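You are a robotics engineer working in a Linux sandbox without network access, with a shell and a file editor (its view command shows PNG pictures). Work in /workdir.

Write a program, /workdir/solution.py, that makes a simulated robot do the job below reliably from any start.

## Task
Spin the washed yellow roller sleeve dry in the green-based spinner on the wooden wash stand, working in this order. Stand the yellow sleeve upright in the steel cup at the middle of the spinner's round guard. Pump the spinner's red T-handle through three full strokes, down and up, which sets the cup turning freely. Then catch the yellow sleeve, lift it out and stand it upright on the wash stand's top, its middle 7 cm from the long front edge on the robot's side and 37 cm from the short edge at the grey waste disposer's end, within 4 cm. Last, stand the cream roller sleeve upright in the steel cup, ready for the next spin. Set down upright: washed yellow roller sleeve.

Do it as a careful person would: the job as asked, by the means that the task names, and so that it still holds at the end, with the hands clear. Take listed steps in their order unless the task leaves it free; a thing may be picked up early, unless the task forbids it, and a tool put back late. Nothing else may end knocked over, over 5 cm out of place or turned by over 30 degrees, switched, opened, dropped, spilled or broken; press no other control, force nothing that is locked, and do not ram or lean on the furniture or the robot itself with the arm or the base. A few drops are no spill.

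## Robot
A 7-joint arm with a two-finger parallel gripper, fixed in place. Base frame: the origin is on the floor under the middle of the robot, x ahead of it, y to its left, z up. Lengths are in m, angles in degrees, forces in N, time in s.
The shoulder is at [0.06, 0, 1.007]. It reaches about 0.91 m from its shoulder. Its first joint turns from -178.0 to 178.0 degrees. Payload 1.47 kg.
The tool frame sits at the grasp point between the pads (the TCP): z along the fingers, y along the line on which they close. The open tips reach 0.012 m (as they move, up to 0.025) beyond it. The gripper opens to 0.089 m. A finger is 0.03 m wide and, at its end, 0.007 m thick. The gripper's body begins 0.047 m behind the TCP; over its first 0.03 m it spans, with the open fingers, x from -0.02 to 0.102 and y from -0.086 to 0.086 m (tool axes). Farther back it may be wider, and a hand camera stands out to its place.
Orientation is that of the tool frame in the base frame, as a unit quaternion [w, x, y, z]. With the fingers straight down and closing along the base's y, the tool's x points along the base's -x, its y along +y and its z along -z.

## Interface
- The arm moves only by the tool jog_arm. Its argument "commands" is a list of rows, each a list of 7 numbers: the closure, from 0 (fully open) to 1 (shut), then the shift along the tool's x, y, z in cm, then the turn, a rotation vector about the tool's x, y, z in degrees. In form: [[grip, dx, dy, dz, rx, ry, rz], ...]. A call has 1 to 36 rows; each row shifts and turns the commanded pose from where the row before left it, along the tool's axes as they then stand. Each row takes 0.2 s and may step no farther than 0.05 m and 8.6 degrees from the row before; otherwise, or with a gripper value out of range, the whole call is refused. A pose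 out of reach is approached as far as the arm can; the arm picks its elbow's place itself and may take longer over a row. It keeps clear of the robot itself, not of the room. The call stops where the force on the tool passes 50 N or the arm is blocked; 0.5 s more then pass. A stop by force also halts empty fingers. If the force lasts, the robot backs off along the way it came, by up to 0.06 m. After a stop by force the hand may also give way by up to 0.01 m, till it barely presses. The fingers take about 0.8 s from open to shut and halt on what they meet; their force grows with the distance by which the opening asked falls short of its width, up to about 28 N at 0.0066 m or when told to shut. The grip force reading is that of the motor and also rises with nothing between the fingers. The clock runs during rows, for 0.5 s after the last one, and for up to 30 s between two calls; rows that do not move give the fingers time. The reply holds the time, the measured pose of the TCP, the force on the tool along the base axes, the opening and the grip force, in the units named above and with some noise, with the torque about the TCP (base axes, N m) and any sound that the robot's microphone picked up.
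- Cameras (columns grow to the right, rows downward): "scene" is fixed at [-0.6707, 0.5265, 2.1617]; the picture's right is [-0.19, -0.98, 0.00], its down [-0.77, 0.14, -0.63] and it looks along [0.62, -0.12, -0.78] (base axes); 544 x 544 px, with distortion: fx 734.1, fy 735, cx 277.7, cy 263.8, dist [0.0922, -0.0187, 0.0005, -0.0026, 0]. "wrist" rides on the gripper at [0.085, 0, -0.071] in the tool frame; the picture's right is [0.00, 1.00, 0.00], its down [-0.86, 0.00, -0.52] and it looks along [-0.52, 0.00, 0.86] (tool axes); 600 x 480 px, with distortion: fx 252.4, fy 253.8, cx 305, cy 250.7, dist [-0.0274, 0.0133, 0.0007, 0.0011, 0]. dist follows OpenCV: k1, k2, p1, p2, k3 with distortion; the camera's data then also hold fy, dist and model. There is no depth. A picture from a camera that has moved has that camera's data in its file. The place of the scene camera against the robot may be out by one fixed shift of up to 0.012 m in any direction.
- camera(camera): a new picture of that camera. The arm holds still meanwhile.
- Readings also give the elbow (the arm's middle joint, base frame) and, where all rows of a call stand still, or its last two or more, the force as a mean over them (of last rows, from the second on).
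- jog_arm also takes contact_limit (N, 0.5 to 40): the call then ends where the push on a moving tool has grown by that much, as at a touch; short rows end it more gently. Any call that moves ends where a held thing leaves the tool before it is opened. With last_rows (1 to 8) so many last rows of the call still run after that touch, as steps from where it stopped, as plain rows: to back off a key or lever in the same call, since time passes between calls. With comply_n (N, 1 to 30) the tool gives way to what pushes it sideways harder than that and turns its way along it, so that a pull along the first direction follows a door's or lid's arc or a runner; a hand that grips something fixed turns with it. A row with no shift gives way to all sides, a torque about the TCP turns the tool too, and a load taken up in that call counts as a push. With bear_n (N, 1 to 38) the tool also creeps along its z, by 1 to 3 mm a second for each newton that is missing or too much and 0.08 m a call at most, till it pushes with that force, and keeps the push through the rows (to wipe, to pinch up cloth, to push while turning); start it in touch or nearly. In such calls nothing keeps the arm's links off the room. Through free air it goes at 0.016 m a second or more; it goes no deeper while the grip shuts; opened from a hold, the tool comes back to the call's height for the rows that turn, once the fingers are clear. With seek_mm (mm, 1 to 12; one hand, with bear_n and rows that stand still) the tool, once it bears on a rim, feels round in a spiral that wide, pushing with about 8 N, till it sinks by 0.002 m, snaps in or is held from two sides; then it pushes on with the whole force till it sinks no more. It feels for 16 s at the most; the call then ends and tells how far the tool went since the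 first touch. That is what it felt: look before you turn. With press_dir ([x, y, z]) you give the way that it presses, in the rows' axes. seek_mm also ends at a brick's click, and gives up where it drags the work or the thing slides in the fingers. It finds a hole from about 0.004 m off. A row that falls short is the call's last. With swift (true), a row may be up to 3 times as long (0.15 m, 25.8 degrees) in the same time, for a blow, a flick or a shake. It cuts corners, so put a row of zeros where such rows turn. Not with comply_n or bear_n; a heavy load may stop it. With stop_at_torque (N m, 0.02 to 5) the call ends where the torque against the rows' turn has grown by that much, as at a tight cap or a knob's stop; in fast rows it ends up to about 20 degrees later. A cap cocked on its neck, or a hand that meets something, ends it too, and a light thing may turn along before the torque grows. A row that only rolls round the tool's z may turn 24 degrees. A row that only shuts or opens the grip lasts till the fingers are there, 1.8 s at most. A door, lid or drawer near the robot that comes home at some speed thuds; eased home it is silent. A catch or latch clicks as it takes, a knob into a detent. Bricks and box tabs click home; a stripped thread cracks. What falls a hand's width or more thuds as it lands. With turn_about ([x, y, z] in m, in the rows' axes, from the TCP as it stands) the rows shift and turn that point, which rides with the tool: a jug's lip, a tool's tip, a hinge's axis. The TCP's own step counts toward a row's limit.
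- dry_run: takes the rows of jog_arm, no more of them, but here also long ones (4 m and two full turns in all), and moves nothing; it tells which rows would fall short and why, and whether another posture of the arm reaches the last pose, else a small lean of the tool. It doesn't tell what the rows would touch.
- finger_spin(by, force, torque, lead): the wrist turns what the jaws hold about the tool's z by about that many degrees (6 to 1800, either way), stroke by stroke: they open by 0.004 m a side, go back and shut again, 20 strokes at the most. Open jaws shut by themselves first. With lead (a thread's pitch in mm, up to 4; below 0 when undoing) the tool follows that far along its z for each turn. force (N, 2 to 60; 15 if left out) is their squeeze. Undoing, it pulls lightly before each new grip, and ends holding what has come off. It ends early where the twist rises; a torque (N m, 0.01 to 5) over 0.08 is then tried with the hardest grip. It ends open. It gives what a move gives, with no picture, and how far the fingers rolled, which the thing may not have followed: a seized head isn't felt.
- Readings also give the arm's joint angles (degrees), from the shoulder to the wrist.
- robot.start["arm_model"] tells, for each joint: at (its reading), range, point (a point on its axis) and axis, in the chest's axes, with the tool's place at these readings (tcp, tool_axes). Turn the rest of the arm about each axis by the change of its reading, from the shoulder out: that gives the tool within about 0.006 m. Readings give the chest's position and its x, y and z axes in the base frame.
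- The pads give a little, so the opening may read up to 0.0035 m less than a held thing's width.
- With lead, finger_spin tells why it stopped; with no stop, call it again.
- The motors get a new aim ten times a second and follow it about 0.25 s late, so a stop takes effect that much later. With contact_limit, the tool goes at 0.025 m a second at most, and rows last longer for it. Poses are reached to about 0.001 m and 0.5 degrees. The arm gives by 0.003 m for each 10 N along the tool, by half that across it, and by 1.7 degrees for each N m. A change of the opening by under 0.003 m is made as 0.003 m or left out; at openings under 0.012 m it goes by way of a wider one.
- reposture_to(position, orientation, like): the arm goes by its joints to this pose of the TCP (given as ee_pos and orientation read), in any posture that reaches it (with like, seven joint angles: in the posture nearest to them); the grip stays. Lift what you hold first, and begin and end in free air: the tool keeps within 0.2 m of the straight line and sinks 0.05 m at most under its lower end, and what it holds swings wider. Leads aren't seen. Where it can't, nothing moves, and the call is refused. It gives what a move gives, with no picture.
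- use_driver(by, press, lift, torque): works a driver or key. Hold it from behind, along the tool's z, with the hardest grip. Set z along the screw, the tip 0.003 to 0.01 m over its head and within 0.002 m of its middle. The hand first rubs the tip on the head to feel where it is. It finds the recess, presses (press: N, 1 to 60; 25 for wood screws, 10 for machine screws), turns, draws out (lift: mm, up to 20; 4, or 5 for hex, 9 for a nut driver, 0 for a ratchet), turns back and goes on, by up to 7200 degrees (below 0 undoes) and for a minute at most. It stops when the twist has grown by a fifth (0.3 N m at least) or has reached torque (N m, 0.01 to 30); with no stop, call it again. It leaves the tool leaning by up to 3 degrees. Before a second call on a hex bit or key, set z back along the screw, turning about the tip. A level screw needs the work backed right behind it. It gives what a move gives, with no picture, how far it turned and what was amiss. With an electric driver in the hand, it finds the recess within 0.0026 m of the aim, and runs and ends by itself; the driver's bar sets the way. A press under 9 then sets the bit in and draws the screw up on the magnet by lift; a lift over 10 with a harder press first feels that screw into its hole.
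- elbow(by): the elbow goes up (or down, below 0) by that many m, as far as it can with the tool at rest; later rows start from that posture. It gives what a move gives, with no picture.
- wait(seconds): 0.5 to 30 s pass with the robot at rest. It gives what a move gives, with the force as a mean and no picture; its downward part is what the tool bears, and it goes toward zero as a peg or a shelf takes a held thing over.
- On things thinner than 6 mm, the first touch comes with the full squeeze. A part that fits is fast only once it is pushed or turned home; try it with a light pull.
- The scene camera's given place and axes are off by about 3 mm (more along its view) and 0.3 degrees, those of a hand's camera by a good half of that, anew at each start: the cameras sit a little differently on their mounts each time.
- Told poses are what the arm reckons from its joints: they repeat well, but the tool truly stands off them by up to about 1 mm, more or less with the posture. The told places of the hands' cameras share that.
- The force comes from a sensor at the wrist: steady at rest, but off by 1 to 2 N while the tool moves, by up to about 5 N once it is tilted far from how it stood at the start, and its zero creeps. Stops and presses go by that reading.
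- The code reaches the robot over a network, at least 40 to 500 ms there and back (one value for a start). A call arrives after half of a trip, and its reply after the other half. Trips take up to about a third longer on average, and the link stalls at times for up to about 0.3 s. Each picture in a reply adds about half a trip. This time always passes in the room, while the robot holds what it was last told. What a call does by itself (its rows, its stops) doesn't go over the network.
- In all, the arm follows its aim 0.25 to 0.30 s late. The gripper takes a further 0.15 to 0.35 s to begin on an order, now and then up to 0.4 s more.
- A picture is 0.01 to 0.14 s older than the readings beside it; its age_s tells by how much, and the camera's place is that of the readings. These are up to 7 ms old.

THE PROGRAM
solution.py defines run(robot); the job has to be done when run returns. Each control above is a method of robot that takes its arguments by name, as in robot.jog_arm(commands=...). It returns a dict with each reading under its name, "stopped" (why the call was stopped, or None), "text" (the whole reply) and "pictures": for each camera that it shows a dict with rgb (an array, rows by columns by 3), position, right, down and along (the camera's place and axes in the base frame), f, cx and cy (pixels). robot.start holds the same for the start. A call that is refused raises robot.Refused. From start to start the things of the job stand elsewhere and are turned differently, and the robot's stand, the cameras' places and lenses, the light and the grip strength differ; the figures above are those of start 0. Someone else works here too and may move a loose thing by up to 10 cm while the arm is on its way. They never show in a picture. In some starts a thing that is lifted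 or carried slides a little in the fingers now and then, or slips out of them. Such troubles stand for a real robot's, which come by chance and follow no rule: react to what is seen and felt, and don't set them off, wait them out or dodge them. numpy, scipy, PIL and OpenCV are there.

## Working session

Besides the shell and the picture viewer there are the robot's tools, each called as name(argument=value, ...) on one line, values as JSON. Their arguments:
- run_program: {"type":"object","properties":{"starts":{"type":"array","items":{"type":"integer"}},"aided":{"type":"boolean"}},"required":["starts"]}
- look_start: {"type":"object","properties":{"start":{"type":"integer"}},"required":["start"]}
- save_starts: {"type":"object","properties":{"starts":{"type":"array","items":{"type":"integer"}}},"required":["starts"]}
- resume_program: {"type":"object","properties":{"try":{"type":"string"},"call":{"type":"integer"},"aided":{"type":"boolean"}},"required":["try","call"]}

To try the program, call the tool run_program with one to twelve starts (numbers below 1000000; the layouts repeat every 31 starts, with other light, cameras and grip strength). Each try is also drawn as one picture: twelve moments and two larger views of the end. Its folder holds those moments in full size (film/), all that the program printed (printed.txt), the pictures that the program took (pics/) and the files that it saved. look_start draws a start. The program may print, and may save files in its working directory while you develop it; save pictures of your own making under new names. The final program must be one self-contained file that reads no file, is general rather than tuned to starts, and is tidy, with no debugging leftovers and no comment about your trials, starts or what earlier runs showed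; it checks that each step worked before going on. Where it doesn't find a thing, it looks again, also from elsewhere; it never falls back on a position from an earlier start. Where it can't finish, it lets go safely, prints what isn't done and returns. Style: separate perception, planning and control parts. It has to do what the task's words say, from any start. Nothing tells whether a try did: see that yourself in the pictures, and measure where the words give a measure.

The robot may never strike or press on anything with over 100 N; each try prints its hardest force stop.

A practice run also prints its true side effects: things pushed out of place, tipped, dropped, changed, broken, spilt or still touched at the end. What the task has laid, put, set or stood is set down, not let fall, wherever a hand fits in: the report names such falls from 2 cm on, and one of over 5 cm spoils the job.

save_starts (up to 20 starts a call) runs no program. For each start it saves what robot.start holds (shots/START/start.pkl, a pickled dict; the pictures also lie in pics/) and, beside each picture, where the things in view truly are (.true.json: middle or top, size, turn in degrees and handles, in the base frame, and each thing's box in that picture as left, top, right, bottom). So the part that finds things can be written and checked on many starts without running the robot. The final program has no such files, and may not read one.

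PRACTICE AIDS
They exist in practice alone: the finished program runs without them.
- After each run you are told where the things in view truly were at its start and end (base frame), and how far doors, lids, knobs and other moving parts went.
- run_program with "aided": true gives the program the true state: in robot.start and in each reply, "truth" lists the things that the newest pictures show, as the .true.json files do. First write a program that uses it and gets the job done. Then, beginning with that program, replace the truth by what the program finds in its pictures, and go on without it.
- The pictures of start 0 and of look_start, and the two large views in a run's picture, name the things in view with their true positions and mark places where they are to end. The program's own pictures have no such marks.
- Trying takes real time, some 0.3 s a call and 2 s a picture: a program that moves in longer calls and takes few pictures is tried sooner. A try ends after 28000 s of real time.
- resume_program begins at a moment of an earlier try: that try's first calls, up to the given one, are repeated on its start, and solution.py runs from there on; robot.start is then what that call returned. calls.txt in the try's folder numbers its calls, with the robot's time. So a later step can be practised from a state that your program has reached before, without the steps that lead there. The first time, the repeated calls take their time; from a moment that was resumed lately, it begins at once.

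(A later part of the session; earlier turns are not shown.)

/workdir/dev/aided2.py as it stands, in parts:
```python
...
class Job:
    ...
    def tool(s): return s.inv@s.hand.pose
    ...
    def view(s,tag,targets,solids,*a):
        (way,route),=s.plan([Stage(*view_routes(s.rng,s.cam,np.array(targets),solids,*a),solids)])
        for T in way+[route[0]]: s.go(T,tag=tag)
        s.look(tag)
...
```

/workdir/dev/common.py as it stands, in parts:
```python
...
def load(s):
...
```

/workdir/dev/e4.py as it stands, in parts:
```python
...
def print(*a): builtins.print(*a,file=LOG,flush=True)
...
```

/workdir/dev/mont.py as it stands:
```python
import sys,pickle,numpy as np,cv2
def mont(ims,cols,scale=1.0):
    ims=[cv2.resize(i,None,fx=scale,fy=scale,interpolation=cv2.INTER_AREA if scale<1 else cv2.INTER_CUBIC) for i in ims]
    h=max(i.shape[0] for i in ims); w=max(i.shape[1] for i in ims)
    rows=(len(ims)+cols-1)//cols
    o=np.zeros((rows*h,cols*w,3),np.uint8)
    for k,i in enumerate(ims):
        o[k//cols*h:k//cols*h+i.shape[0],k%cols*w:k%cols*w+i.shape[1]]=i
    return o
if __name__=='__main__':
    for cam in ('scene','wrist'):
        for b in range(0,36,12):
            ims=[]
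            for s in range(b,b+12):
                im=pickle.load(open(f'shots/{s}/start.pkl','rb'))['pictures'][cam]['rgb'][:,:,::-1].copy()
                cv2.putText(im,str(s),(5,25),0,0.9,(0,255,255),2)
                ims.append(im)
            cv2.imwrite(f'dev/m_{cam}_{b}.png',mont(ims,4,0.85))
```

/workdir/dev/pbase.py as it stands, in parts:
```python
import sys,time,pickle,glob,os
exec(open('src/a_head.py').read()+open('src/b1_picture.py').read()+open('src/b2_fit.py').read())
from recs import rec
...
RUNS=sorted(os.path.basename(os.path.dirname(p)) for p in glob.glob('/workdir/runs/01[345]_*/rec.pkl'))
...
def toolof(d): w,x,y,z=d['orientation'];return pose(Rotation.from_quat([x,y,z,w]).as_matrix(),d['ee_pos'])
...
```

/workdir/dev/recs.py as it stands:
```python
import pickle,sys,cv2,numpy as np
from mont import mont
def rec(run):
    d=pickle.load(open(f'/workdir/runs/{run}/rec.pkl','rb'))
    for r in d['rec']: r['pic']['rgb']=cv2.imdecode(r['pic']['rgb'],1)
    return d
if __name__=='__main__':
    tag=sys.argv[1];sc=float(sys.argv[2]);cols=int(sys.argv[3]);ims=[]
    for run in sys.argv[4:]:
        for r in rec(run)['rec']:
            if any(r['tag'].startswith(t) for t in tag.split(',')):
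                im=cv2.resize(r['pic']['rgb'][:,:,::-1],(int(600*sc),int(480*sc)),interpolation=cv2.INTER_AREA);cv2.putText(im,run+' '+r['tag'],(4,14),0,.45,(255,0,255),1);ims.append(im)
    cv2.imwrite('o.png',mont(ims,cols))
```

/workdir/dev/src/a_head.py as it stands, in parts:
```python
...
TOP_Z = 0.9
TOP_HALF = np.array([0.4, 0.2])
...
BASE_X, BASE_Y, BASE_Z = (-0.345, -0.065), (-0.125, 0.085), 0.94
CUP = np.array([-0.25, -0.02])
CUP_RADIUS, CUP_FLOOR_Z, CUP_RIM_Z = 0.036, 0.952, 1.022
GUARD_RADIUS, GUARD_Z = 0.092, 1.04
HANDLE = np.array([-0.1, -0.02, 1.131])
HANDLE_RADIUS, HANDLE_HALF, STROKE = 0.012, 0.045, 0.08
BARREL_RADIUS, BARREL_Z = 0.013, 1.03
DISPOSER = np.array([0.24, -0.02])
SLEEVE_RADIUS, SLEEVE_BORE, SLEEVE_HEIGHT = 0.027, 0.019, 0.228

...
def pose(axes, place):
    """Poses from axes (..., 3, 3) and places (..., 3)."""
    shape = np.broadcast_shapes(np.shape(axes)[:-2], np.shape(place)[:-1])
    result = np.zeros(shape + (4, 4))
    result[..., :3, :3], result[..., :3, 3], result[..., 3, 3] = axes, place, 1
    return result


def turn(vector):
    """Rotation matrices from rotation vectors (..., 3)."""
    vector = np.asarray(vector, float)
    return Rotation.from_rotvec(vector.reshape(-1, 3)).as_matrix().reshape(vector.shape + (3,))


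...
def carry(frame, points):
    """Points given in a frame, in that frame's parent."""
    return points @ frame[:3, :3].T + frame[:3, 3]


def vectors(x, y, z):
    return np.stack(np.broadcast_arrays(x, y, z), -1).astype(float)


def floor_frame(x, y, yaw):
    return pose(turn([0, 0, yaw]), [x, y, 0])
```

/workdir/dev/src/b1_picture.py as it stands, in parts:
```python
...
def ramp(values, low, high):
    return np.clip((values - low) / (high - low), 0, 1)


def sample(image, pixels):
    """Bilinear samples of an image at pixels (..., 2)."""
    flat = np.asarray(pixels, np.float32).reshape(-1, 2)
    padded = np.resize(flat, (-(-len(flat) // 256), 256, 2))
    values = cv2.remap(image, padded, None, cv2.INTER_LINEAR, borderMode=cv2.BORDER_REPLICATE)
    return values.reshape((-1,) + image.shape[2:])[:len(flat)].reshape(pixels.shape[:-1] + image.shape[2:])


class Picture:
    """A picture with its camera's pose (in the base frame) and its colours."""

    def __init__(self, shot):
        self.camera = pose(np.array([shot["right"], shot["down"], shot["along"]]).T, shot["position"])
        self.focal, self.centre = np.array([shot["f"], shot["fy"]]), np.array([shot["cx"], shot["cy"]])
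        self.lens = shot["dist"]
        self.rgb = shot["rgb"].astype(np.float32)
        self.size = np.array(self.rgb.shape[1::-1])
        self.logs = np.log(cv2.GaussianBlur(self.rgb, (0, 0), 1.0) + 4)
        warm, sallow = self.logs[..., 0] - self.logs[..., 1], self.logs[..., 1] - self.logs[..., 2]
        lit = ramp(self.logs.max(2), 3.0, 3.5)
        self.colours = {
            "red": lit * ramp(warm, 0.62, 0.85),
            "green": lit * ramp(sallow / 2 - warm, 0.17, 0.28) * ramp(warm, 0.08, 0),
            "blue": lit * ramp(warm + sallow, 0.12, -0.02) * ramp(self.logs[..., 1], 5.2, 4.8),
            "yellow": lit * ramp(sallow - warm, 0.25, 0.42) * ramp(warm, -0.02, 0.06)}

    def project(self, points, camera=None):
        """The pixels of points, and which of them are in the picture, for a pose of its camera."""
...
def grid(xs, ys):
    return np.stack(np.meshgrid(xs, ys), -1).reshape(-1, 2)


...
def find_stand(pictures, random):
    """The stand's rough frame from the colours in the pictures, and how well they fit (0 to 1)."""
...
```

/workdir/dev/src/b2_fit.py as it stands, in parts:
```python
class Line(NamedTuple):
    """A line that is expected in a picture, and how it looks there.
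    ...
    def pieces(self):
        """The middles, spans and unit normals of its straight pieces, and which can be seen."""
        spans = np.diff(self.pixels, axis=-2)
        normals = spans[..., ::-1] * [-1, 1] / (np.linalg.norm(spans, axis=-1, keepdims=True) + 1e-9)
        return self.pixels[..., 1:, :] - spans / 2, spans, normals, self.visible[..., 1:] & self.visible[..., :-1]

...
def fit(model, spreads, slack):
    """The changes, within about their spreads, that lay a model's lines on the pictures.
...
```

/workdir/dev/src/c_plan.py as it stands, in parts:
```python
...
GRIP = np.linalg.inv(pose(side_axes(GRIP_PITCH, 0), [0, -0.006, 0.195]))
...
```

```bash
cd /workdir/dev
python - <<'E'
s=open('src/a_head.py').read()
s=s.replace("CUP_RADIUS, CUP_FLOOR_Z, CUP_RIM_Z = 0.036, 0.952, 1.022","CUP_FLOOR_Z, CUP_RIM_Z = 0.952, 1.022")
s=s.replace("GUARD_RADIUS, GUARD_Z = 0.092, 1.04","GUARD_RADIUS, GUARD_WALL, GUARD_Z = 0.0915, 0.004, 1.0385")
s=s.replace("HANDLE = np.array([-0.1, -0.02, 1.131])","HANDLE = np.array([-0.1, -0.02, 1.1295])")
s=s.replace("HANDLE_RADIUS, HANDLE_HALF, STROKE = 0.012, 0.045, 0.08","HANDLE_RADIUS, HANDLE_HALF, STROKE = 0.0125, 0.0403, 0.08")
s=s.replace("BARREL_RADIUS, BARREL_Z = 0.013, 1.03","BARREL_RADIUS = 0.013")
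s=s.replace("SLEEVE_RADIUS, SLEEVE_BORE, SLEEVE_HEIGHT = 0.027, 0.019, 0.228","SLEEVE_RADIUS = {\"yellow\": 0.03, \"cream\": 0.0294}\nSLEEVE_BORE, SLEEVE_HEIGHT, SLEEVE_BEVEL = 0.0188, 0.228, 0.002")
s=s.replace('''def floor_frame(x, y, yaw):''','''def arc(middle, radius, first=0.0, last=2 * np.pi, pieces=24):
    """Points (..., pieces + 1, 3) on level circles about middles (..., 3)."""
    angles = np.linspace(first, last, pieces + 1, axis=-1)
    return np.asarray(middle)[..., None, :] + vectors(radius * np.cos(angles), radius * np.sin(angles), 0)


def floor_frame(x, y, yaw):''')
open('src/a_head.py','w').write(s)

s=open('src/b1_picture.py').read()
s=s.replace('''    """A picture with its camera's pose (in the base frame) and its colours."""

    def __init__(self, shot):
''','''    """A picture and its colours, with the told poses (base frame) of its camera and of the tool."""

    def __init__(self, shot, tool):
        self.tool = tool
''')
open('src/b1_picture.py','w').write(s)
E
cat > src/b3_models.py <<'E'
def tangents(eye, radius):
    """The angles round an upright axis at which an eye sees the two sides of a cylinder."""
    bearing = np.arctan2(eye[..., 1], eye[..., 0])
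    half = np.arccos(np.minimum(radius / np.hypot(eye[..., 0], eye[..., 1]), 1))
    return bearing - half, bearing + half


def sight(picture, camera, points, posts):
    """The pixels of points, and which are hidden neither by the open hand nor by posts (top, radius)."""
    pixels, visible = picture.project(points, camera)
    side, down = np.moveaxis((pixels - picture.centre) / picture.focal, -1, 0)
    finger = (down > 0.12) & (abs(side) > 0.33) & (abs(side) < 0.42 + 0.9 * down)
    visible = visible & ~finger & (down < 0.62)
    rays = points - camera[:3, 3]
    for top, radius in posts:
        to_top = top - camera[:3, 3]
        slope = np.where(abs(rays[..., 2]) < 1e-6, 1e-6, rays[..., 2])
        level = np.clip(to_top[2] / slope, 0, 1)
        first, last = np.where(slope < 0, level, 0), np.where(slope < 0, 1, level)
        nearest = np.clip(rays[..., :2] @ to_top[:2] / (rays[..., :2] ** 2).sum(-1), first, last)
        miss = np.linalg.norm(nearest[..., None] * rays[..., :2] - to_top[:2], axis=-1)
        visible &= (first >= last) | (miss > radius)
    return pixels, visible


# The straight edges of an open finger that the hand's camera sees: two ends (tool frame) and pieces.
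FINGER_EDGES = [((0.015, 0.0528, -0.024), (0.015, 0.0528, -0.005), 8),
                ((0.015, 0.05185, 0), (0.015, 0.05185, 0.011), 5),
                ((0.015, 0.0508, 0.01176), (0.015, 0.0464, 0.01176), 3),
                ((0.012, 0.0444, 0.012), (-0.012, 0.0444, 0.012), 6),
                ((-0.0146, 0.0444, 0.008), (-0.0146, 0.0444, -0.019), 9)]


def finger_lines(picture, mount):
    edges = [np.linspace(first, last, pieces + 1) for first, last, pieces in FINGER_EDGES]
    return [Line(picture, *picture.project(points, mount), "dark")
            for edge in edges for points in (edge * [1, -1, 1], edge[::-1])]


def handle_outline(eye):
    """The outline of the raised handle, clockwise as the eye sees it."""
    frame = pose(np.array([[0, 1, 0], [0, 0, 1], [1, 0, 0]]), HANDLE)
    eye = carry(np.linalg.inv(frame), eye)
    first, last = tangents(eye, HANDLE_RADIUS)
    back = arc([0, 0, HANDLE_HALF], HANDLE_RADIUS, first + 2 * np.pi * (eye[2] > HANDLE_HALF), last, 4)
    front = arc([0, 0, -HANDLE_HALF], HANDLE_RADIUS, last - 2 * np.pi * (eye[2] < -HANDLE_HALF), first, 4)
    return carry(frame, np.vstack([back[:-1], np.linspace(back[-1], front[0], 9)[:-1],
                                   front[:-1], np.linspace(front[-1], back[0], 9)]))


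def stand_lines(picture, camera, posts):
    """The guard's rim, the handle, the guard's foot and the top's front edge."""
    eye, foot = camera[:3, 3], np.append(CUP, BASE_Z)
    outlines = [(arc([*CUP, GUARD_Z], GUARD_RADIUS - GUARD_WALL / 2, pieces=48), "ridge"),
                (handle_outline(eye), "red"),
                (arc(foot, GUARD_RADIUS, *tangents(eye - foot, GUARD_RADIUS), 16), "green"),
                (vectors(np.linspace(-0.39, 0.39, 31), -TOP_HALF[1], TOP_Z), "edge")]
    return [Line(picture, *sight(picture, camera, points, posts), look) for points, look in outlines]


def sleeve_lines(picture, camera, feet, radius, posts, pieces=20):
    """The outlines of upright sleeves with these feet (..., 3)."""
    eye = camera[:3, 3]
    first, last = tangents(eye - feet, radius)
    tops = feet + [0, 0, SLEEVE_HEIGHT - SLEEVE_BEVEL]
    low, high = arc(feet, radius, first, last, pieces // 2), arc(tops, radius, first, last, pieces // 2)
    outlines = [np.linspace(low[..., k, :], high[..., k, :], pieces + 1, axis=-2) for k in (0, -1)] + [low, high]
    if eye[2] > tops[..., 2].max() + 0.03:
        outlines += [arc(tops, radius, last, first + 2 * np.pi, pieces // 2),
                     arc(tops + [0, 0, SLEEVE_BEVEL / 2], SLEEVE_BORE, pieces=pieces * 3 // 4)]
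    return [Line(picture, *sight(picture, camera, points, posts), "edge") for points in outlines]


def free_places(step, room):
    """Places on the top that keep some room from the spinner and the disposer."""
    places = grid(np.arange(-0.39, 0.39, step), np.arange(-0.192, 0.13, step))
    from_base = np.abs(places - [np.mean(BASE_X), np.mean(BASE_Y)]) - [np.ptp(BASE_X) / 2, np.ptp(BASE_Y) / 2]
    return places[(from_base.max(1) > room) & (np.linalg.norm(places - DISPOSER, axis=1) > 0.07 + room)]


class Scene:
    """What the pictures tell: the stand's frame, the camera's mount and the sleeves' feet."""

    def __init__(self, first_picture):
        self.told_mount = self.mount = np.linalg.inv(first_picture.tool) @ first_picture.camera
        self.stand = None
        self.feet = {}

    def camera(self, picture):
        return np.linalg.inv(self.stand) @ picture.tool @ self.mount

    def posts(self, but=None):
        return [(foot + [0, 0, SLEEVE_HEIGHT + 0.002], 0.032) for name, foot in self.feet.items() if name != but]

    def fit_stand(self, pictures):
        """Refines the stand's frame and the camera's mount; tells whether the spinner is seen there."""
        def frames(changes):
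            return (self.stand @ floor_frame(*(CUP + changes[6:8]), changes[8]) @ floor_frame(*-CUP, 0),
                    self.told_mount @ pose(turn(changes[3:6]), changes[:3]))

        def model(changes):
            stand, mount = frames(changes)
            return ([line for picture in pictures
                     for line in stand_lines(picture, np.linalg.inv(stand) @ picture.tool @ mount, self.posts())]
                    + [line for picture in pictures for line in finger_lines(picture, mount)])

        changes, counts = fit(model, np.array([0.002] * 3 + [0.003] * 3 + [0.02, 0.02, 0.06]), 18)
        visible, found = counts[:4 * len(pictures)].reshape(-1, 4, 2).sum(0)[:2].T
        self.info = (visible, found)
        if (found < np.maximum(0.5 * visible, [20, 12])).any():
            return False
        self.stand, self.mount = frames(changes)
        return True

    def lines(self, name, pictures, feet, pieces=20):
        posts = self.posts(but=name) + [(np.append(CUP, GUARD_Z), GUARD_RADIUS)]
        return [line for picture in pictures
                for line in sleeve_lines(picture, self.camera(picture), feet, SLEEVE_RADIUS[name], posts, pieces)]

    def colour_share(self, name, pictures, feet):
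        """How much of what is seen of sleeves at these feet has the named sleeve's colour."""
        right = count = 0
        for picture in pictures:
            core = feet[..., None, :] + vectors(0, 0, np.linspace(0.04, 0.17, 8))
            pixels, visible = sight(picture, self.camera(picture), core,
                                    self.posts(but=name) + [(np.append(CUP, GUARD_Z), GUARD_RADIUS)])
            colours = picture.colours
            match = colours["yellow"] if name == "yellow" else 1 - np.maximum(colours["yellow"], colours["green"])
            right, count = right + (sample(match, pixels) * visible).sum(-1), count + visible.sum(-1)
        return (right + 0.25) / (count + 0.5)

    def fit_sleeve(self, name, pictures, foot, slack=10):
        """A refined foot, and the share of the outline that is found there; None if too little is in view."""
        changes, counts = fit(lambda shift: self.lines(name, pictures, foot + [*shift, 0]), np.full(2, 0.008), slack)
        foot = foot + [*changes, 0]
        visible, found = counts.sum(0)
        if visible < 15:
            return foot, None
        return foot, found / visible * min(2 * self.colour_share(name, pictures, foot), 1)

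    def search_sleeve(self, name, pictures):
        """Searches the top and the cup for a standing sleeve; tells whether it is found."""
        self.feet.pop(name, None)
        feet = np.vstack([vectors(*free_places(0.004, 0.02).T, TOP_Z), [*CUP, CUP_FLOOR_Z]])
        lines = self.lines(name, pictures, feet, 8)
        support = sum(line.support().sum(1) for line in lines)
        visible = sum(line.pieces()[3].sum(1) for line in lines)
        scores = support / (visible + 10 * len(pictures)) * (0.2 + self.colour_share(name, pictures, feet))
        foot, share = self.fit_sleeve(name, pictures, feet[np.argmax(scores)], 6)
        self.info = (scores.max(), scores[np.linalg.norm(feet - foot, axis=1) > 0.03].max(), share)
        if share is None or share < 0.62:
            return False
        self.feet[name] = foot
        return True


class HeldSleeve:
    """Follows a sleeve in the fingers by its mottled nap. Its poses are in the tool frame."""
    STEP, SQUASH = 0.0005, 0.76
    SLIDES, TWIST, TILTS = (-0.04, 0.008), 0.007, np.radians(np.arange(-9, 9.1, 0.5))

    def __init__(self, picture, mount, gripped):
        self.mount, self.gripped = mount, gripped
        self.grip_height = np.linalg.inv(gripped)[2, 3]
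        self.pose, self.slide = gripped, 0.0
        self.pattern = self.unwrap(self.grain(picture), picture, gripped, (0, 0), 0)

    @staticmethod
    def grain(picture):
        brightness = np.log(picture.rgb.sum(2) + 12)
        return cv2.GaussianBlur(brightness, (0, 0), 1.3) - cv2.GaussianBlur(brightness, (0, 0), 4.5)

    def unwrap(self, grain, picture, sleeve, longer, wider):
        """A patch of the sleeve's near side as a flat image, without its lengthwise streaks."""
        radius, half = SLEEVE_RADIUS["yellow"], 0.016 + wider
        angles = np.arange(-half, half + 1e-6, self.STEP) / radius
        heights = self.grip_height + np.arange(longer[0] - 0.085, longer[1] - 0.015 + 1e-6, self.STEP)
        points = vectors(self.SQUASH * radius * np.sin(angles), -radius * np.cos(angles), heights[:, None])
        pixels, inside = picture.project(carry(sleeve, points), self.mount)
        patch = sample(grain, pixels)
        patch = (patch - cv2.blur(patch, (1, 41))) * inside
        return patch / np.sqrt(cv2.blur(patch * patch, (21, 21)) + 1e-6)

    def moved(self, tilt, slide):
        pivot = pose(np.eye(3), [0, 0, self.grip_height])
        return self.gripped @ pivot @ pose(turn([tilt, 0, 0]), [0, 0, 0]) @ pose(np.eye(3), [0, 0, slide - self.grip_height])

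    def follow(self, picture):
        """Updates the pose from a new picture; tells whether the sleeve is still seen in the fingers."""
        grain = self.grain(picture)
        matches = np.array([cv2.matchTemplate(self.unwrap(grain, picture, self.moved(tilt, 0), self.SLIDES, self.TWIST),
                                              self.pattern, cv2.TM_CCORR_NORMED).max(1) for tilt in self.TILTS])
        self.info = matches.max()
        if matches.max() < 0.19:
            return False
        weights = np.maximum(matches - 0.9 * matches.max(), 0)
        weights /= weights.sum()
        self.slide = self.SLIDES[0] + self.STEP * weights.sum(0) @ np.arange(weights.shape[1])
        self.tilt = weights.sum(1) @ self.TILTS
        self.pose = self.moved(self.tilt, self.slide)
        return True


E
sed -i "s#open('src/b2_fit.py').read())#open('src/b2_fit.py').read()+open('src/b3_models.py').read()+open('src/c_plan.py').read())#" pbase.py
cat > tper.py <<'E'
exec(open('pbase.py').read())
from common import load
N={'yellow':'washed roller sleeve','cream':'roller sleeve'}
for run in (sys.argv[1:] or RUNS):
    s=int(run.split('start')[1]);d,th,R,c=load(s);T=toolof(d);start=[Picture(d['pictures'][k],T) for k in('wrist','scene')]
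    D=rec(run);true=D['stand'];P={}
    for r in D['rec']:
        if r['cam']=='wrist': P.setdefault(r['tag'],(Picture(r['pic'],r['tool']),r))
    sc=Scene(start[0]);t0=time.time();sc.stand,q=find_stand(start+[P['over'][0]],np.random.default_rng(0))
    def err(): E=np.linalg.inv(true)@sc.stand;return '(%.1f %.1f %.1f)'%(*(carry(E,np.array([*CUP,0]))[:2]-CUP)*1000,np.degrees(np.arctan2(E[1,0],E[0,0])))
    def serr(n,r):
        if n not in sc.feet or N[n] not in r['truth']: return '--'
        return '(%.1f %.1f)'%tuple((carry(sc.stand,sc.feet[n])-r['truth'][N[n]]['centre'])[:2]@true[:2,:2]*1000)
    o=[run,'q%.2f'%q,err()];ok=sc.fit_stand([P['over'][0]]);o+=[ok,*sc.info,err()]
    for n in N: ok=sc.search_sleeve(n,[P['over'][0]]);o+=[n,ok,np.array(sc.info,float).round(2),serr(n,P['over'][1])]
    ok=sc.fit_stand([P[k][0] for k in('over','cup','over2')]);o+=['|',ok,err(),'%.1fs'%(time.time()-t0)]
    print(*o)
E
export OMP_NUM_THREADS=1 OPENBLAS_NUM_THREADS=1; time python tper.py
```

```text
013_start2 q1.06 (4.7 2.4 -0.4) True [48 24] [44 24] (-0.4 -0.1 -0.5) yellow False [0.14 0.13 0.26] -- cream True [0.53 0.46 0.95] (-0.1 0.0) | True (0.2 0.0 0.2) 1.2s
013_start5 q0.90 (2.3 -0.9 -0.3) True [48 24] [48 24] (0.2 -2.3 -0.3) yellow False [0.14 0.14 0.25] -- cream True [0.45 0.41 0.99] (1.5 -2.4) | True (-0.2 0.5 0.2) 1.1s
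014_start1 q0.93 (-0.3 1.4 -0.4) True [48 24] [48 24] (0.2 -0.5 -0.4) yellow True [0.26 0.16 0.76] (-0.2 -0.2) cream True [0.58 0.28 0.95] (-0.1 -0.8) | True (1.5 1.9 -0.3) 1.2s
014_start3 q0.85 (-3.1 10.8 -4.8) True [48 24] [41 24] (-3.6 -1.7 -0.3) yellow False [0.2  0.14 0.59] -- cream True [0.47 0.38 0.95] (-2.5 -1.1) | True (-1.3 0.3 0.1) 1.2s
014_start4 q1.02 (2.2 3.0 -0.4) True [48 24] [41 24] (0.4 -2.1 -0.4) yellow False [0.15 0.14 0.46] -- cream True [0.55 0.32 0.95] (0.3 -1.4) | True (0.4 -0.1 -0.1) 1.2s
014_start6 q1.02 (1.7 2.8 -0.1) True [48 24] [47 24] (0.1 -0.3 -0.4) yellow True [0.23 0.15 0.66] (-0.7 0.2) cream True [0.46 0.29 0.95] (0.0 0.1) | True (0.7 0.7 0.0) 1.2s
014_start7 q0.94 (0.7 9.8 -1.0) True [48 24] [43 24] (-1.7 -1.5 -0.6) yellow True [0.42 0.19 0.95] (-2.3 -0.7) cream True [0.59 0.36 0.95] (-1.3 -0.2) | True (-0.7 0.0 0.0) 1.2s
014_start8 q1.02 (2.4 -5.4 0.9) True [48 24] [45 24] (0.1 0.7 0.2) yellow False [0.18 0.14 0.28] -- cream True [0.5  0.49 0.89] (0.7 0.4) | True (-0.3 -0.8 0.2) 1.2s
015_start10 q1.05 (0.1 1.0 -0.1) True [48 24] [43 24] (0.1 0.4 -0.5) yellow False [0.17 0.08 0.35] -- cream True [0.41 0.39 0.92] (167.1 -14.2) | True (-0.5 0.3 0.2) 1.1s
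015_start11 q0.90 (-1.3 0.5 0.5) True [48 24] [29 24] (-0.3 -0.8 -1.0) yellow True [0.45 0.24 0.94] (-0.1 -0.3) cream True [0.51 0.31 0.92] (0.1 -0.3) | True (0.5 0.3 -0.3) 1.3s
015_start12 q1.03 (-0.4 4.3 -0.6) True [48 24] [43 24] (-1.6 0.5 0.3) yellow False [0.19 0.13 0.5 ] -- cream True [0.49 0.43 0.88] (-0.8 0.8) | True (-0.2 0.1 0.1) 1.1s
015_start13 q0.97 (4.7 1.8 -0.5) True [48 24] [48 24] (0.3 -0.3 -0.7) yellow False [0.16 0.11 0.25] -- cream True [0.54 0.48 0.96] (-0.4 -0.2) | True (0.9 0.7 -0.1) 1.2s
015_start14 q0.80 (5.2 10.3 -0.6) True [48 24] [40 24] (2.2 -0.3 -0.1) yellow True [0.44 0.24 0.99] (0.7 -0.4) cream True [0.51 0.26 0.99] (1.6 -0.5) | True (0.5 0.3 -0.0) 1.1s
015_start15 q1.02 (2.8 20.8 -3.1) True [48 24] [46 24] (0.2 -1.4 -0.2) yellow True [0.28 0.1  0.86] (-0.5 -2.2) cream True [0.53 0.28 0.95] (-0.1 -1.0) | True (-0.1 0.2 -0.1) 1.2s
015_start16 q1.06 (3.3 4.3 0.3) True [48 24] [46 24] (-0.1 2.1 -0.5) yellow False [0.18 0.09 0.45] -- cream True [0.49 0.42 0.88] (1.3 1.7) | True (-0.0 2.0 0.0) 1.1s
015_start28 q0.99 (4.8 4.7 -0.5) True [48 24] [48 24] (-0.7 0.1 0.0) yellow False [0.17 0.17 0.37] -- cream True [0.54 0.44 0.98] (-0.4 0.1) | True (-0.2 1.1 -0.1) 1.2s
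015_start8 q1.02 (1.7 -5.1 0.7) True [48 24] [45 24] (0.8 0.2 0.1) yellow False [0.18 0.14 0.29] -- cream True [0.52 0.46 0.91] (1.1 0.0) | True (0.1 -0.9 0.0) 1.3s
015_start9 q1.07 (-2.5 -1.2 -0.1) True [48 24] [43 24] (-0.4 -0.0 -0.5) yellow False [0.16 0.14 0.43] -- cream True [0.54 0.34 0.95] (-0.2 -0.9) | True (-0.3 0.9 -0.4) 1.1s
real	0m32.026s
user	0m30.664s
sys	0m1.636s
```

```bash
cd /workdir/dev; cat > tcol.py <<'E'
exec(open('pbase.py').read())
N={'yellow':'washed roller sleeve','cream':'roller sleeve'}
out={}
for run in RUNS:
    D=rec(run);inv=np.linalg.inv(D['stand'])
    for r in D['rec']:
        t=r['tag'].split()[0]
        if r['cam']!='wrist' or t not in('over','over2','cup','before','at','after'): continue
        p=Picture(r['pic'],r['tool']);cam=inv@p.camera
        F={n:carry(inv,np.array(r['truth'][N[n]]['centre']))-[0,0,.114] for n in N if N[n] in r['truth'] and r['truth'][N[n]].get('tilt',0)<3}
        for n,f in F.items():
          for part,zs in (('low',np.linspace(.04,.12,6)),('high',np.linspace(.13,.19,6))):
            core=f+vectors(0,0,zs);px,v=sight(p,cam,core,[(g+[0,0,.23],.034) for m,g in F.items() if m!=n]+[(np.append(CUP,1.04),.092)])
            if v.sum()<3: continue
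            l=np.median(sample(p.logs,px[v]),0);out.setdefault((n,part,t if t in('over','over2','cup') else 'near'),[]).append([l[0]-l[1],l[1]-l[2],2*l[1]-l[0]-l[2],l[1]])
        if t=='over':
            px,v=sight(p,cam,vectors(np.linspace(.08,.16,8),-.18,.9),[]);l=np.median(sample(p.logs,px),0);out.setdefault(('wood','',t),[]).append([l[0]-l[1],l[1]-l[2],2*l[1]-l[0]-l[2],l[1]])
for k in sorted(out): v=np.array(out[k]);print(k,len(v),*[np.percentile(v[:,i],[0,10,50,90,100]).round(2) for i in range(3)])
E
export OMP_NUM_THREADS=1 OPENBLAS_NUM_THREADS=1; python tcol.py
```

```text
('cream', 'high', 'cup') 17 [-0.05 -0.01  0.06  0.13  0.14] [-0.06  0.04  0.21  0.24  0.26] [-0.15  0.    0.12  0.2   0.28]
('cream', 'high', 'near') 60 [0.02 0.05 0.11 0.14 0.16] [0.17 0.21 0.24 0.29 0.32] [0.09 0.11 0.14 0.18 0.28]
('cream', 'high', 'over') 18 [0.02 0.03 0.09 0.13 0.15] [0.11 0.17 0.21 0.26 0.27] [0.02 0.09 0.13 0.16 0.2 ]
('cream', 'high', 'over2') 18 [-0.    0.03  0.09  0.13  0.15] [-0.03  0.12  0.19  0.24  0.26] [-0.16  0.05  0.12  0.14  0.17]
('cream', 'low', 'cup') 9 [-0.02  0.    0.04  0.13  0.15] [-0.02 -0.01  0.19  0.24  0.25] [-0.05 -0.02  0.12  0.19  0.19]
('cream', 'low', 'near') 63 [0.02 0.04 0.11 0.14 0.17] [0.17 0.21 0.25 0.28 0.31] [0.08 0.11 0.14 0.2  0.28]
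('cream', 'low', 'over') 18 [0.01 0.03 0.09 0.13 0.15] [0.1  0.17 0.21 0.26 0.27] [0.02 0.09 0.12 0.15 0.2 ]
('cream', 'low', 'over2') 18 [-0.02  0.02  0.08  0.13  0.15] [0.07 0.15 0.19 0.24 0.32] [-0.    0.07  0.11  0.17  0.34]
('wood', '', 'over') 18 [0.04 0.08 0.16 0.19 0.2 ] [0.23 0.24 0.29 0.32 0.35] [0.07 0.11 0.14 0.17 0.22]
('yellow', 'high', 'cup') 14 [0.1  0.11 0.17 0.22 0.22] [0.46 0.5  0.6  0.69 0.73] [0.3  0.37 0.44 0.52 0.55]
('yellow', 'high', 'near') 138 [0.1  0.15 0.21 0.24 0.28] [0.65 0.7  0.77 0.84 0.91] [0.45 0.52 0.57 0.63 0.69]
('yellow', 'high', 'over') 18 [0.07 0.11 0.15 0.22 0.22] [0.41 0.43 0.49 0.64 0.74] [0.26 0.29 0.33 0.47 0.53]
('yellow', 'high', 'over2') 18 [0.07 0.12 0.19 0.22 0.23] [0.5  0.58 0.66 0.73 0.79] [0.35 0.42 0.49 0.54 0.67]
('yellow', 'low', 'cup') 11 [0.09 0.11 0.16 0.22 0.22] [0.4  0.41 0.48 0.69 0.71] [0.26 0.28 0.34 0.48 0.49]
('yellow', 'low', 'near') 133 [0.09 0.14 0.2  0.24 0.27] [0.57 0.68 0.74 0.81 0.89] [0.39 0.48 0.55 0.61 0.67]
('yellow', 'low', 'over') 18 [0.07 0.1  0.14 0.2  0.21] [0.31 0.31 0.43 0.53 0.67] [0.17 0.19 0.26 0.39 0.48]
('yellow', 'low', 'over2') 16 [0.07 0.07 0.18 0.21 0.22] [0.26 0.36 0.56 0.67 0.69] [0.19 0.26 0.39 0.46 0.48]
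```

```bash
cd /workdir/dev; python - <<'E'
s=open('src/b1_picture.py').read()
s=s.replace("ramp(sallow - warm, 0.25, 0.42)","ramp(sallow - warm, 0.19, 0.33)")
open('src/b1_picture.py','w').write(s)
s=open('src/b3_models.py').read()
s=s.replace('''            core = feet[..., None, :] + vectors(0, 0, np.linspace(0.04, 0.17, 8))
            pixels, visible = sight(picture, self.camera(picture), core,
                                    self.posts(but=name) + [(np.append(CUP, GUARD_Z), GUARD_RADIUS)])
''','''            camera = self.camera(picture)
            facing = arc(feet, SLEEVE_RADIUS[name], *tangents(camera[:3, 3] - feet, 0), 2)[..., 1:2, :]
            pixels, visible = sight(picture, camera, facing + vectors(0, 0, np.linspace(0.1, 0.22, 8)),
                                    self.posts(but=name) + [GUARD_POST])
''').replace("posts = self.posts(but=name) + [(np.append(CUP, GUARD_Z), GUARD_RADIUS)]","posts = self.posts(but=name) + [GUARD_POST]")
s=s.replace("class Scene:","GUARD_POST = (np.append(CUP, GUARD_Z), GUARD_RADIUS)\n\n\nclass Scene:")
open('src/b3_models.py','w').write(s)
s=open('tper.py').read()
s=s.replace("o=[run,'q%.2f'%q,err()];ok=sc.fit_stand([P['over'][0]]);o+=[ok,*sc.info,err()]","o=[run];ok=sc.fit_stand([P['over'][0]])")
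s=s.replace("    print(*o)","""    for n in N: ok=sc.search_sleeve(n,[P['over2'][0]]);o+=[ok,np.array(sc.info,float).round(2),serr(n,P['over2'][1])]
    print(*o)""")
open('tper.py','w').write(s)
E
export OMP_NUM_THREADS=1 OPENBLAS_NUM_THREADS=1; time python tper.py
```

```text
013_start2 yellow True [0.33 0.19 1.  ] (-0.3 0.2) cream True [0.53 0.27 0.95] (-0.1 0.0) | True (0.2 0.0 0.2) 1.2s True [0.45 0.22 0.94] (-0.3 0.6) True [0.39 0.35 0.87] (0.2 -1.1)
013_start5 yellow True [0.28 0.19 0.95] (0.3 -1.4) cream True [0.45 0.3  0.99] (1.5 -2.4) | True (-0.2 0.5 0.2) 1.2s True [0.42 0.2  0.91] (-1.0 -0.3) True [0.38 0.32 0.89] (2.6 -0.9)
014_start1 yellow True [0.47 0.2  0.98] (-0.2 -0.2) cream True [0.58 0.28 0.95] (-0.1 -0.8) | True (1.5 1.9 -0.3) 1.1s True [0.37 0.19 1.  ] (0.7 1.0) True [0.5  0.31 0.88] (0.4 0.6)
014_start3 yellow True [0.39 0.2  0.95] (-2.8 -0.8) cream True [0.47 0.3  0.95] (-2.5 -1.1) | True (-1.3 0.3 0.1) 1.1s True [0.44 0.23 0.87] (-1.7 0.3) True [0.48 0.35 0.92] (0.5 -0.8)
014_start4 yellow True [0.3  0.15 0.94] (-0.3 -1.6) cream True [0.55 0.25 0.95] (0.3 -1.4) | True (0.4 -0.1 -0.1) 1.2s True [0.21 0.11 1.  ] (-200.5 18.5) True [0.39 0.33 0.89] (198.4 -17.7)
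014_start6 yellow True [0.44 0.21 0.96] (-0.7 0.2) cream True [0.46 0.29 0.95] (0.0 0.1) | True (0.7 0.7 0.0) 1.2s True [0.39 0.24 0.95] (-1.3 0.5) True [0.5  0.31 0.89] (-1.3 0.4)
014_start7 yellow True [0.49 0.2  0.95] (-2.3 -0.7) cream True [0.59 0.36 0.95] (-1.3 -0.2) | True (-0.7 0.0 0.0) 1.2s True [0.21 0.18 1.  ] (-159.1 -24.9) True [0.38 0.29 0.88] (156.6 25.7)
014_start8 yellow False [0.14 0.14 0.11] -- cream True [0.53 0.5  0.92] (206.7 29.8) | True (-0.3 -0.8 0.2) 1.1s False [0.12 0.11 0.48] -- True [0.33 0.28 0.95] (-0.6 -1.2)
015_start10 yellow True [0.29 0.08 0.98] (0.1 0.2) cream True [0.39 0.3  0.91] (0.3 0.7) | True (-0.4 0.4 0.2) 1.0s True [0.4  0.25 0.94] (-1.6 0.0) True [0.44 0.26 0.92] (-0.6 -0.6)
015_start11 yellow True [0.46 0.24 0.94] (-0.1 -0.3) cream True [0.51 0.31 0.92] (0.1 -0.3) | True (0.5 0.3 -0.3) 1.1s True [0.45 0.28 0.88] (0.2 -0.5) True [0.56 0.34 0.82] (0.0 -0.7)
015_start12 yellow False [0.19 0.14 0.49] -- cream True [0.49 0.41 0.88] (-0.8 0.8) | True (-0.2 0.1 0.1) 1.0s True [0.43 0.22 0.87] (-0.9 -0.0) True [0.44 0.2  0.84] (-0.9 -0.9)
015_start13 yellow True [0.33 0.11 0.98] (-0.2 -1.0) cream True [0.54 0.29 0.96] (-0.4 -0.2) | True (0.9 0.7 -0.1) 1.1s True [0.44 0.23 0.84] (-2.8 -1.2) True [0.44 0.32 0.87] (-1.3 -1.0)
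015_start14 yellow True [0.44 0.24 0.99] (0.7 -0.4) cream True [0.51 0.26 0.99] (1.6 -0.5) | True (0.5 0.3 -0.0) 1.0s True [0.36 0.21 0.96] (-0.0 1.2) True [0.48 0.35 0.89] (0.4 -0.3)
015_start15 yellow True [0.46 0.11 0.98] (-0.5 -2.2) cream True [0.52 0.28 0.95] (-0.1 -1.0) | True (-0.1 0.2 -0.1) 1.1s True [0.41 0.22 0.86] (-1.1 -1.1) True [0.47 0.27 0.87] (-0.1 -0.4)
015_start16 yellow True [0.36 0.09 0.99] (0.7 1.5) cream True [0.49 0.26 0.88] (1.3 1.7) | True (-0.0 2.0 0.0) 1.1s True [0.43 0.2  0.98] (-0.5 1.3) True [0.41 0.23 0.89] (0.8 0.4)
015_start28 yellow True [0.37 0.2  0.96] (-1.2 -0.1) cream True [0.54 0.31 0.98] (-0.4 0.1) | True (-0.2 1.1 -0.1) 1.1s True [0.4  0.24 0.89] (-1.3 0.4) True [0.46 0.27 0.98] (-0.0 0.4)
015_start8 yellow False [0.14 0.14 0.42] -- cream True [0.52 0.5  0.91] (1.1 0.0) | True (0.1 -0.9 0.0) 1.1s True [0.29 0.24 0.76] (-1.0 -1.0) True [0.36 0.27 0.94] (-0.3 -1.1)
015_start9 yellow True [0.35 0.19 0.93] (-1.0 -0.9) cream True [0.54 0.33 0.95] (-0.2 -0.9) | True (-0.3 0.9 -0.4) 1.0s True [0.45 0.26 0.79] (-2.3 -1.1) True [0.41 0.36 0.93] (-0.6 -1.2)
real	0m36.217s
user	0m35.201s
sys	0m1.594s
```

```bash
cd /workdir/dev; python - <<'E'
s=open('src/b3_models.py').read()
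a=s.index("    def colour_share");b=s.index("    def fit_sleeve")
s=s[:a]+'''    def colour_share(self, name, pictures, feet):
        """How much of what is seen of sleeves at these feet has the named sleeve's colour.

        From high up the top is judged, because the sides lose their colour at a glancing view.
        """
        yellow = count = 0
        for picture in pictures:
            camera, radius = self.camera(picture), SLEEVE_RADIUS[name]
            rise = camera[:3, 3] - feet - [0, 0, SLEEVE_HEIGHT]
            top = arc(feet + [0, 0, SLEEVE_HEIGHT], (radius + SLEEVE_BORE) / 2, pieces=12)
            side = arc(feet, radius, *tangents(rise, 0), 1)[..., :1, :] + vectors(0, 0, np.linspace(0.1, 0.2, 13))
            steep = rise[..., 2] > 0.5 * np.linalg.norm(rise, axis=-1)
            pixels, visible = sight(picture, camera, np.where(steep[..., None, None], top, side),
                                    self.posts(but=name) + [GUARD_POST])
            yellow += (sample(picture.colours["yellow"], pixels) * visible).sum(-1)
            count += visible.sum(-1)
        share = (yellow + 0.25) / (count + 0.5)
        return share if name == "yellow" else 1 - share

'''+s[b:]
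s=s.replace("lines = self.lines(name, pictures, feet, 8)","lines = self.lines(name, pictures, feet, 12)").replace("(visible + 10 * len(pictures))","(visible + 20 * len(pictures))")
s=s.replace("self.info = (scores.max(), scores[np.linalg.norm(feet - foot, axis=1) > 0.03].max(), share)","self.info = (scores.max(), scores[np.linalg.norm(feet - foot, axis=1) > 0.03].max(), share, self.colour_share(name, pictures, foot))")
open('src/b3_models.py','w').write(s)
s=open('src/b1_picture.py').read()
s=s.replace("ramp(sallow - warm, 0.19, 0.33)","ramp(sallow - warm, 0.22, 0.38)")
open('src/b1_picture.py','w').write(s)
s=open('tper.py').read()
s=s.replace("o+=['|',ok,err(),'%.1fs'%(time.time()-t0)]","o+=['|']").replace("o+=[n,ok,","o+=[ok,")
open('tper.py','w').write(s)
E
export OMP_NUM_THREADS=1 OPENBLAS_NUM_THREADS=1; time python tper.py
```

```text
013_start2 True [0.53 0.1  1.   0.98] (-0.3 0.2) True [0.53 0.24 0.95 0.98] (-0.1 0.0) | False [0.12 0.11 0.43 0.47] -- True [0.43 0.4  0.92 0.98] (295.2 3.8)
013_start5 True [0.43 0.1  0.95 0.98] (0.3 -1.5) True [0.42 0.28 0.99 0.98] (1.5 -2.4) | True [0.49 0.14 0.91 0.98] (-1.0 -0.3) True [0.38 0.28 0.89 0.98] (2.6 -0.9)
014_start1 True [0.52 0.11 0.98 0.98] (-0.2 -0.2) True [0.58 0.27 0.95 0.98] (-0.1 -0.8) | True [0.37 0.17 1.   0.98] (0.7 1.0) True [0.52 0.28 0.88 0.98] (0.4 0.6)
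014_start3 True [0.48 0.09 0.95 0.98] (-2.8 -0.8) True [0.47 0.27 0.95 0.98] (-2.5 -1.1) | False [0.16 0.14 0.33 0.93] -- True [0.5  0.45 0.92 0.98] (0.5 -0.8)
014_start4 True [0.38 0.12 0.93 0.98] (-0.3 -1.6) True [0.55 0.23 0.95 0.98] (0.3 -1.4) | True [0.4  0.18 0.96 0.98] (-0.8 -0.5) True [0.47 0.21 0.92 0.98] (0.8 -0.3)
014_start6 True [0.51 0.11 0.96 0.98] (-0.7 0.2) True [0.45 0.28 0.95 0.98] (0.0 0.1) | False [0.22 0.19 0.59 0.97] -- True [0.52 0.28 0.89 0.98] (-1.3 0.4)
014_start7 True [0.46 0.12 0.95 0.98] (-2.3 -0.7) True [0.55 0.29 0.95 0.98] (-1.3 -0.2) | True [0.53 0.19 0.95 0.98] (-1.2 -0.1) True [0.46 0.26 0.89 0.98] (0.0 0.4)
014_start8 True [0.53 0.09 0.94 0.98] (0.3 0.4) True [0.5  0.26 0.89 0.98] (0.7 0.4) | True [0.32 0.14 0.75 0.98] (-1.7 -1.0) True [0.36 0.22 0.95 0.98] (-0.6 -1.2)
015_start10 True [0.49 0.07 0.98 0.98] (0.1 0.2) True [0.37 0.26 0.91 0.98] (0.3 0.7) | True [0.35 0.21 0.94 0.98] (-1.6 0.0) True [0.39 0.23 0.92 0.98] (-0.6 -0.6)
015_start11 True [0.44 0.17 0.94 0.86] (-0.1 -0.3) True [0.51 0.27 0.92 0.98] (0.1 -0.3) | False [0.22 0.19 0.31 0.86] -- True [0.5  0.41 0.82 0.98] (0.0 -0.7)
015_start12 True [0.52 0.09 0.95 0.98] (-1.2 1.0) True [0.5  0.26 0.89 0.98] (-0.8 0.8) | False [0.19 0.17 0.44 0.95] -- True [0.44 0.42 0.84 0.98] (-0.9 -0.9)
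015_start13 True [0.53 0.09 0.98 0.98] (-0.2 -1.0) True [0.47 0.28 0.96 0.98] (-0.4 -0.2) | False [0.23 0.2  0.1  0.06] -- True [0.42 0.38 0.87 0.98] (-1.3 -1.0)
015_start14 False [0.35 0.19 0.08 0.04] -- True [0.51 0.38 0.99 0.98] (1.6 -0.5) | False [0.19 0.17 0.45 0.98] -- True [0.46 0.31 0.89 0.98] (0.4 -0.3)
015_start15 True [0.54 0.09 0.98 0.98] (-0.5 -2.2) True [0.47 0.27 0.95 0.98] (-0.1 -1.0) | True [0.42 0.26 0.86 0.98] (-1.1 -1.1) True [0.49 0.25 0.87 0.98] (-0.1 -0.4)
015_start16 True [0.49 0.08 0.99 0.98] (0.7 1.5) True [0.44 0.23 0.88 0.98] (1.3 1.7) | True [0.47 0.18 0.98 0.98] (-0.5 1.3) True [0.44 0.22 0.89 0.98] (0.8 0.4)
015_start28 True [0.48 0.11 0.96 0.98] (-1.2 -0.2) True [0.53 0.28 0.98 0.98] (-0.4 0.1) | True [0.37 0.15 0.89 0.98] (-1.3 0.4) True [0.47 0.23 0.98 0.98] (-0.0 0.4)
015_start8 True [0.54 0.09 0.98 0.98] (0.7 -0.3) True [0.51 0.27 0.91 0.98] (1.1 0.0) | True [0.32 0.14 0.78 0.98] (-1.0 -1.0) True [0.36 0.24 0.94 0.98] (-0.3 -1.1)
015_start9 True [0.44 0.1  0.93 0.98] (-1.0 -0.9) True [0.56 0.28 0.95 0.98] (-0.2 -0.9) | False [0.19 0.18 0.47 0.4 ] -- True [0.52 0.38 0.93 0.98] (-0.6 -1.2)
real	0m40.699s
user	0m39.583s
sys	0m2.090s
```

```bash
cd /workdir/dev; sed -i 's/side = arc(feet, radius, \*tangents(rise, 0), 1)\[..., :1, :\]/side = arc(feet, radius, *tangents(rise, 0), 2)[..., 1:2, :]/' src/b3_models.py
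export OMP_NUM_THREADS=1 OPENBLAS_NUM_THREADS=1; time python tper.py | grep -c False
cat > tper2.py <<'E'
exec(open('pbase.py').read())
from common import load
N={'yellow':'washed roller sleeve','cream':'roller sleeve'}
S={};rng=np.random.default_rng(0);H=[]
for run in (sys.argv[1:] or RUNS):
    s=int(run.split('start')[1]);d,th,R,c=load(s);T=toolof(d)
    D=rec(run);true=D['stand'];P=[(Picture(r['pic'],r['tool']),r) for r in D['rec'] if r['cam']=='wrist']
    sc=Scene(Picture(d['pictures']['wrist'],T));sc.stand=true;sc.fit_stand([p for p,r in P[:3]]);inv=np.linalg.inv(sc.stand)
    for p,r in P:
        t=r['tag'].split()
        F={n:carry(inv,np.array(r['truth'][N[n]]['centre']))-[0,0,.114] for n in N if N[n] in r['truth'] and r['truth'][N[n]].get('tilt',0)<3}
        if t[0] in('over','over2','cup','before','at','after'):
            sc.feet=dict(F)
            for n,f in F.items():
                key=(t[0],'target' if t[-1]==n else 'other','cup' if f[2]>.93 else 'top')
                g,sh=sc.fit_sleeve(n,[p],f+[*rng.normal(0,.001,2),0])
                a=rng.uniform(0,6.3);g2,sh2=sc.fit_sleeve(n,[p],f+np.array([np.cos(a),np.sin(a),0])*rng.uniform(.03,.1))
                S.setdefault(key,[]).append([np.nan if sh is None else sh,np.linalg.norm(g-f)*1000,np.nan if sh2 is None else sh2,np.linalg.norm(g2-f)*1000])
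                if sh is not None and sh<.6: print('low',run,r['tag'],n,sh)
                if sh2 is not None and sh2>.6 and np.linalg.norm(g2-f)>.005: print('false',run,r['tag'],n,round(sh2,2),(g2-f)*1000)
        if t[0]=='gripped': n=t[1];hs=HeldSleeve(p,sc.mount,GRIP);ref=carry(np.linalg.inv(r['tool']@GRIP),np.array(r['truth'][N[n]]['centre']))
        elif t[0] in('carry','seated','left','left2') and N[n] in r['truth']:
            t0=time.time();ok=hs.follow(p);de=(carry(np.linalg.inv(r['tool']@GRIP),np.array(r['truth'][N[n]]['centre']))-ref)*1000
            est=(carry(np.linalg.inv(GRIP)@hs.pose,np.array([0,0,.114]))-[0,0,.114])*1000
            if not ok or hs.info<.35 or abs(est-de)[1:].max()>1.6: print('held',run,r['tag'],ok,round(hs.info,2),est,de)
            if ok: H.append([hs.info,*(est-de)])
for k in sorted(S):
    v=np.array(S[k]);ok=~np.isnan(v[:,0])
    if ok.any(): print(k,len(v),ok.sum(),'share',np.percentile(v[ok,0],[0,10,50]).round(2),'err',np.percentile(v[ok,1],[50,90,100]).round(1),'moved',np.nanpercentile(v[:,2],[50,90]).round(2))
H=np.array(H);print(time.time()-t0,np.percentile(H,[1,10,50,90,99],axis=0))
E
time python tper2.py
```

```text
0
false 013_start2 over yellow 0.73 [8.956 8.449 0.   ]
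false 014_start1 before handle cream 0.69 [54.262  0.828  0.   ]
low 014_start4 before yellow cream 0.5714285714285714
false 014_start4 after cream cream 0.74 [-10.172  66.394   0.   ]
held 014_start6 left2 True 0.55 [ 0.    -1.579 -1.766] [ 0.339  0.291 -0.469]
held 014_start6 carry yellow True 0.58 [ 0.    -1.503 -1.771] [ 0.699  0.285 -0.97 ]
held 014_start6 left True 0.44 [ 0.    -3.006 -5.036] [ 0.48  -1.398 -3.739]
held 014_start6 left2 True 0.44 [ 0.    -2.562 -5.04 ] [ 1.1   -0.519 -3.63 ]
held 014_start6 carry yellow True 0.4 [ 0.    -3.006 -5.042] [ 0.342 -0.983 -3.786]
held 014_start6 seated yellow True 0.24 [ 0.    -3.017 -4.334] [ 0.914 -0.826 -3.237]
low 014_start7 cup cream 0.3058823529411765
low 014_start7 before yellow cream 0.375
false 014_start7 after cream cream 0.69 [-75.482  22.753   0.   ]
low 014_start8 cup cream 0.5185185185185185
held 014_start8 carry yellow True 0.61 [0.    1.183 0.147] [ 0.277 -0.567 -0.69 ]
false 014_start8 after handle yellow 0.74 [ 12.729 -17.822   0.   ]
false 014_start8 before cream cream 0.67 [-20.789  98.      0.   ]
false 015_start10 before yellow cream 0.66 [26.551 67.042  0.   ]
false 015_start10 at yellow yellow 0.63 [-19.773  60.54    0.   ]
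false 015_start11 after cream cream 0.74 [ 42.489 -51.01    0.   ]
false 015_start12 before handle yellow 0.76 [-12.293   2.806   0.   ]
held 015_start13 seated yellow True 0.62 [ 0.    -0.154  2.035] [0.127 1.46  2.779]
low 015_start14 after yellow cream 0.5625
low 015_start14 before yellow cream 0.4
false 015_start15 cup cream 0.62 [ 59.877 -10.767   0.   ]
false 015_start28 before yellow cream 0.88 [ 32.759 -50.356   0.   ]
low 015_start8 cup cream 0.5679012345679012
false 015_start8 at cream cream 0.62 [59.272  5.984  0.   ]
held 015_start8 carry cream True 0.62 [  0.      5.117 -33.923] [ -0.472   3.346 -33.491]
held 015_start8 left False 0.15 [  0.      5.117 -33.923] [  -66.461  -283.395 -1065.525]
held 015_start8 left2 False 0.15 [  0.      5.117 -33.923] [ -101.839  -198.548 -1152.147]
('after', 'other', 'cup') 17 15 share [0.75 0.78 0.87] err [1.7 3.  4.4] moved [0.15 0.45]
('after', 'other', 'top') 64 12 share [0.56 0.67 0.78] err [1.2 2.3 7.2] moved [0.4  0.59]
('after', 'target', 'cup') 31 31 share [0.68 0.85 0.97] err [1.4 2.8 3.2] moved [0.15 0.53]
('after', 'target', 'top') 16 16 share [0.83 0.9  0.95] err [1.6 3.  4.2] moved [0.02 0.45]
('at', 'other', 'top') 51 7 share [0.67 0.84 1.  ] err [2.7 4.1 4.2] moved [0.13 0.35]
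('at', 'target', 'cup') 17 17 share [0.91 0.94 1.  ] err [0.6 1.4 2.4] moved [0.07 0.36]
('at', 'target', 'top') 34 34 share [0.88 0.92 0.96] err [0.6 1.  1.4] moved [0.18 0.48]
('before', 'other', 'cup') 18 16 share [0.71 0.75 0.85] err [1.5 2.8 3.4] moved [0.04 0.6 ]
('before', 'other', 'top') 69 26 share [0.38 0.59 0.91] err [1.8 4.3 8.2] moved [0.24 0.61]
('before', 'target', 'cup') 17 17 share [0.85 0.88 1.  ] err [1.6 3.3 3.4] moved [0.01 0.45]
('before', 'target', 'top') 34 34 share [0.74 0.8  0.97] err [1.2 2.7 4.2] moved [0.16 0.56]
('cup', 'other', 'top') 36 34 share [0.31 0.7  0.88] err [1.2 2.2 3.5] moved [0.31 0.48]
('over', 'other', 'top') 36 36 share [0.88 0.92 0.95] err [0.7 1.3 2.4] moved [0.24 0.43]
('over2', 'other', 'top') 36 36 share [0.75 0.83 0.89] err [1.2 1.8 2.8] moved [0.23 0.4 ]
0.15471816062927246 [[ 0.4   -1.407 -2.029 -1.428]
 [ 0.486 -0.826 -0.971 -0.8  ]
 [ 0.675 -0.06  -0.101 -0.137]
 [ 0.851  0.686  0.671  0.342]
 [ 0.893  1.323  1.446  0.81 ]]
real	0m41.352s
user	0m40.258s
sys	0m2.068s

real	0m48.050s
user	0m47.458s
sys	0m0.563s
```

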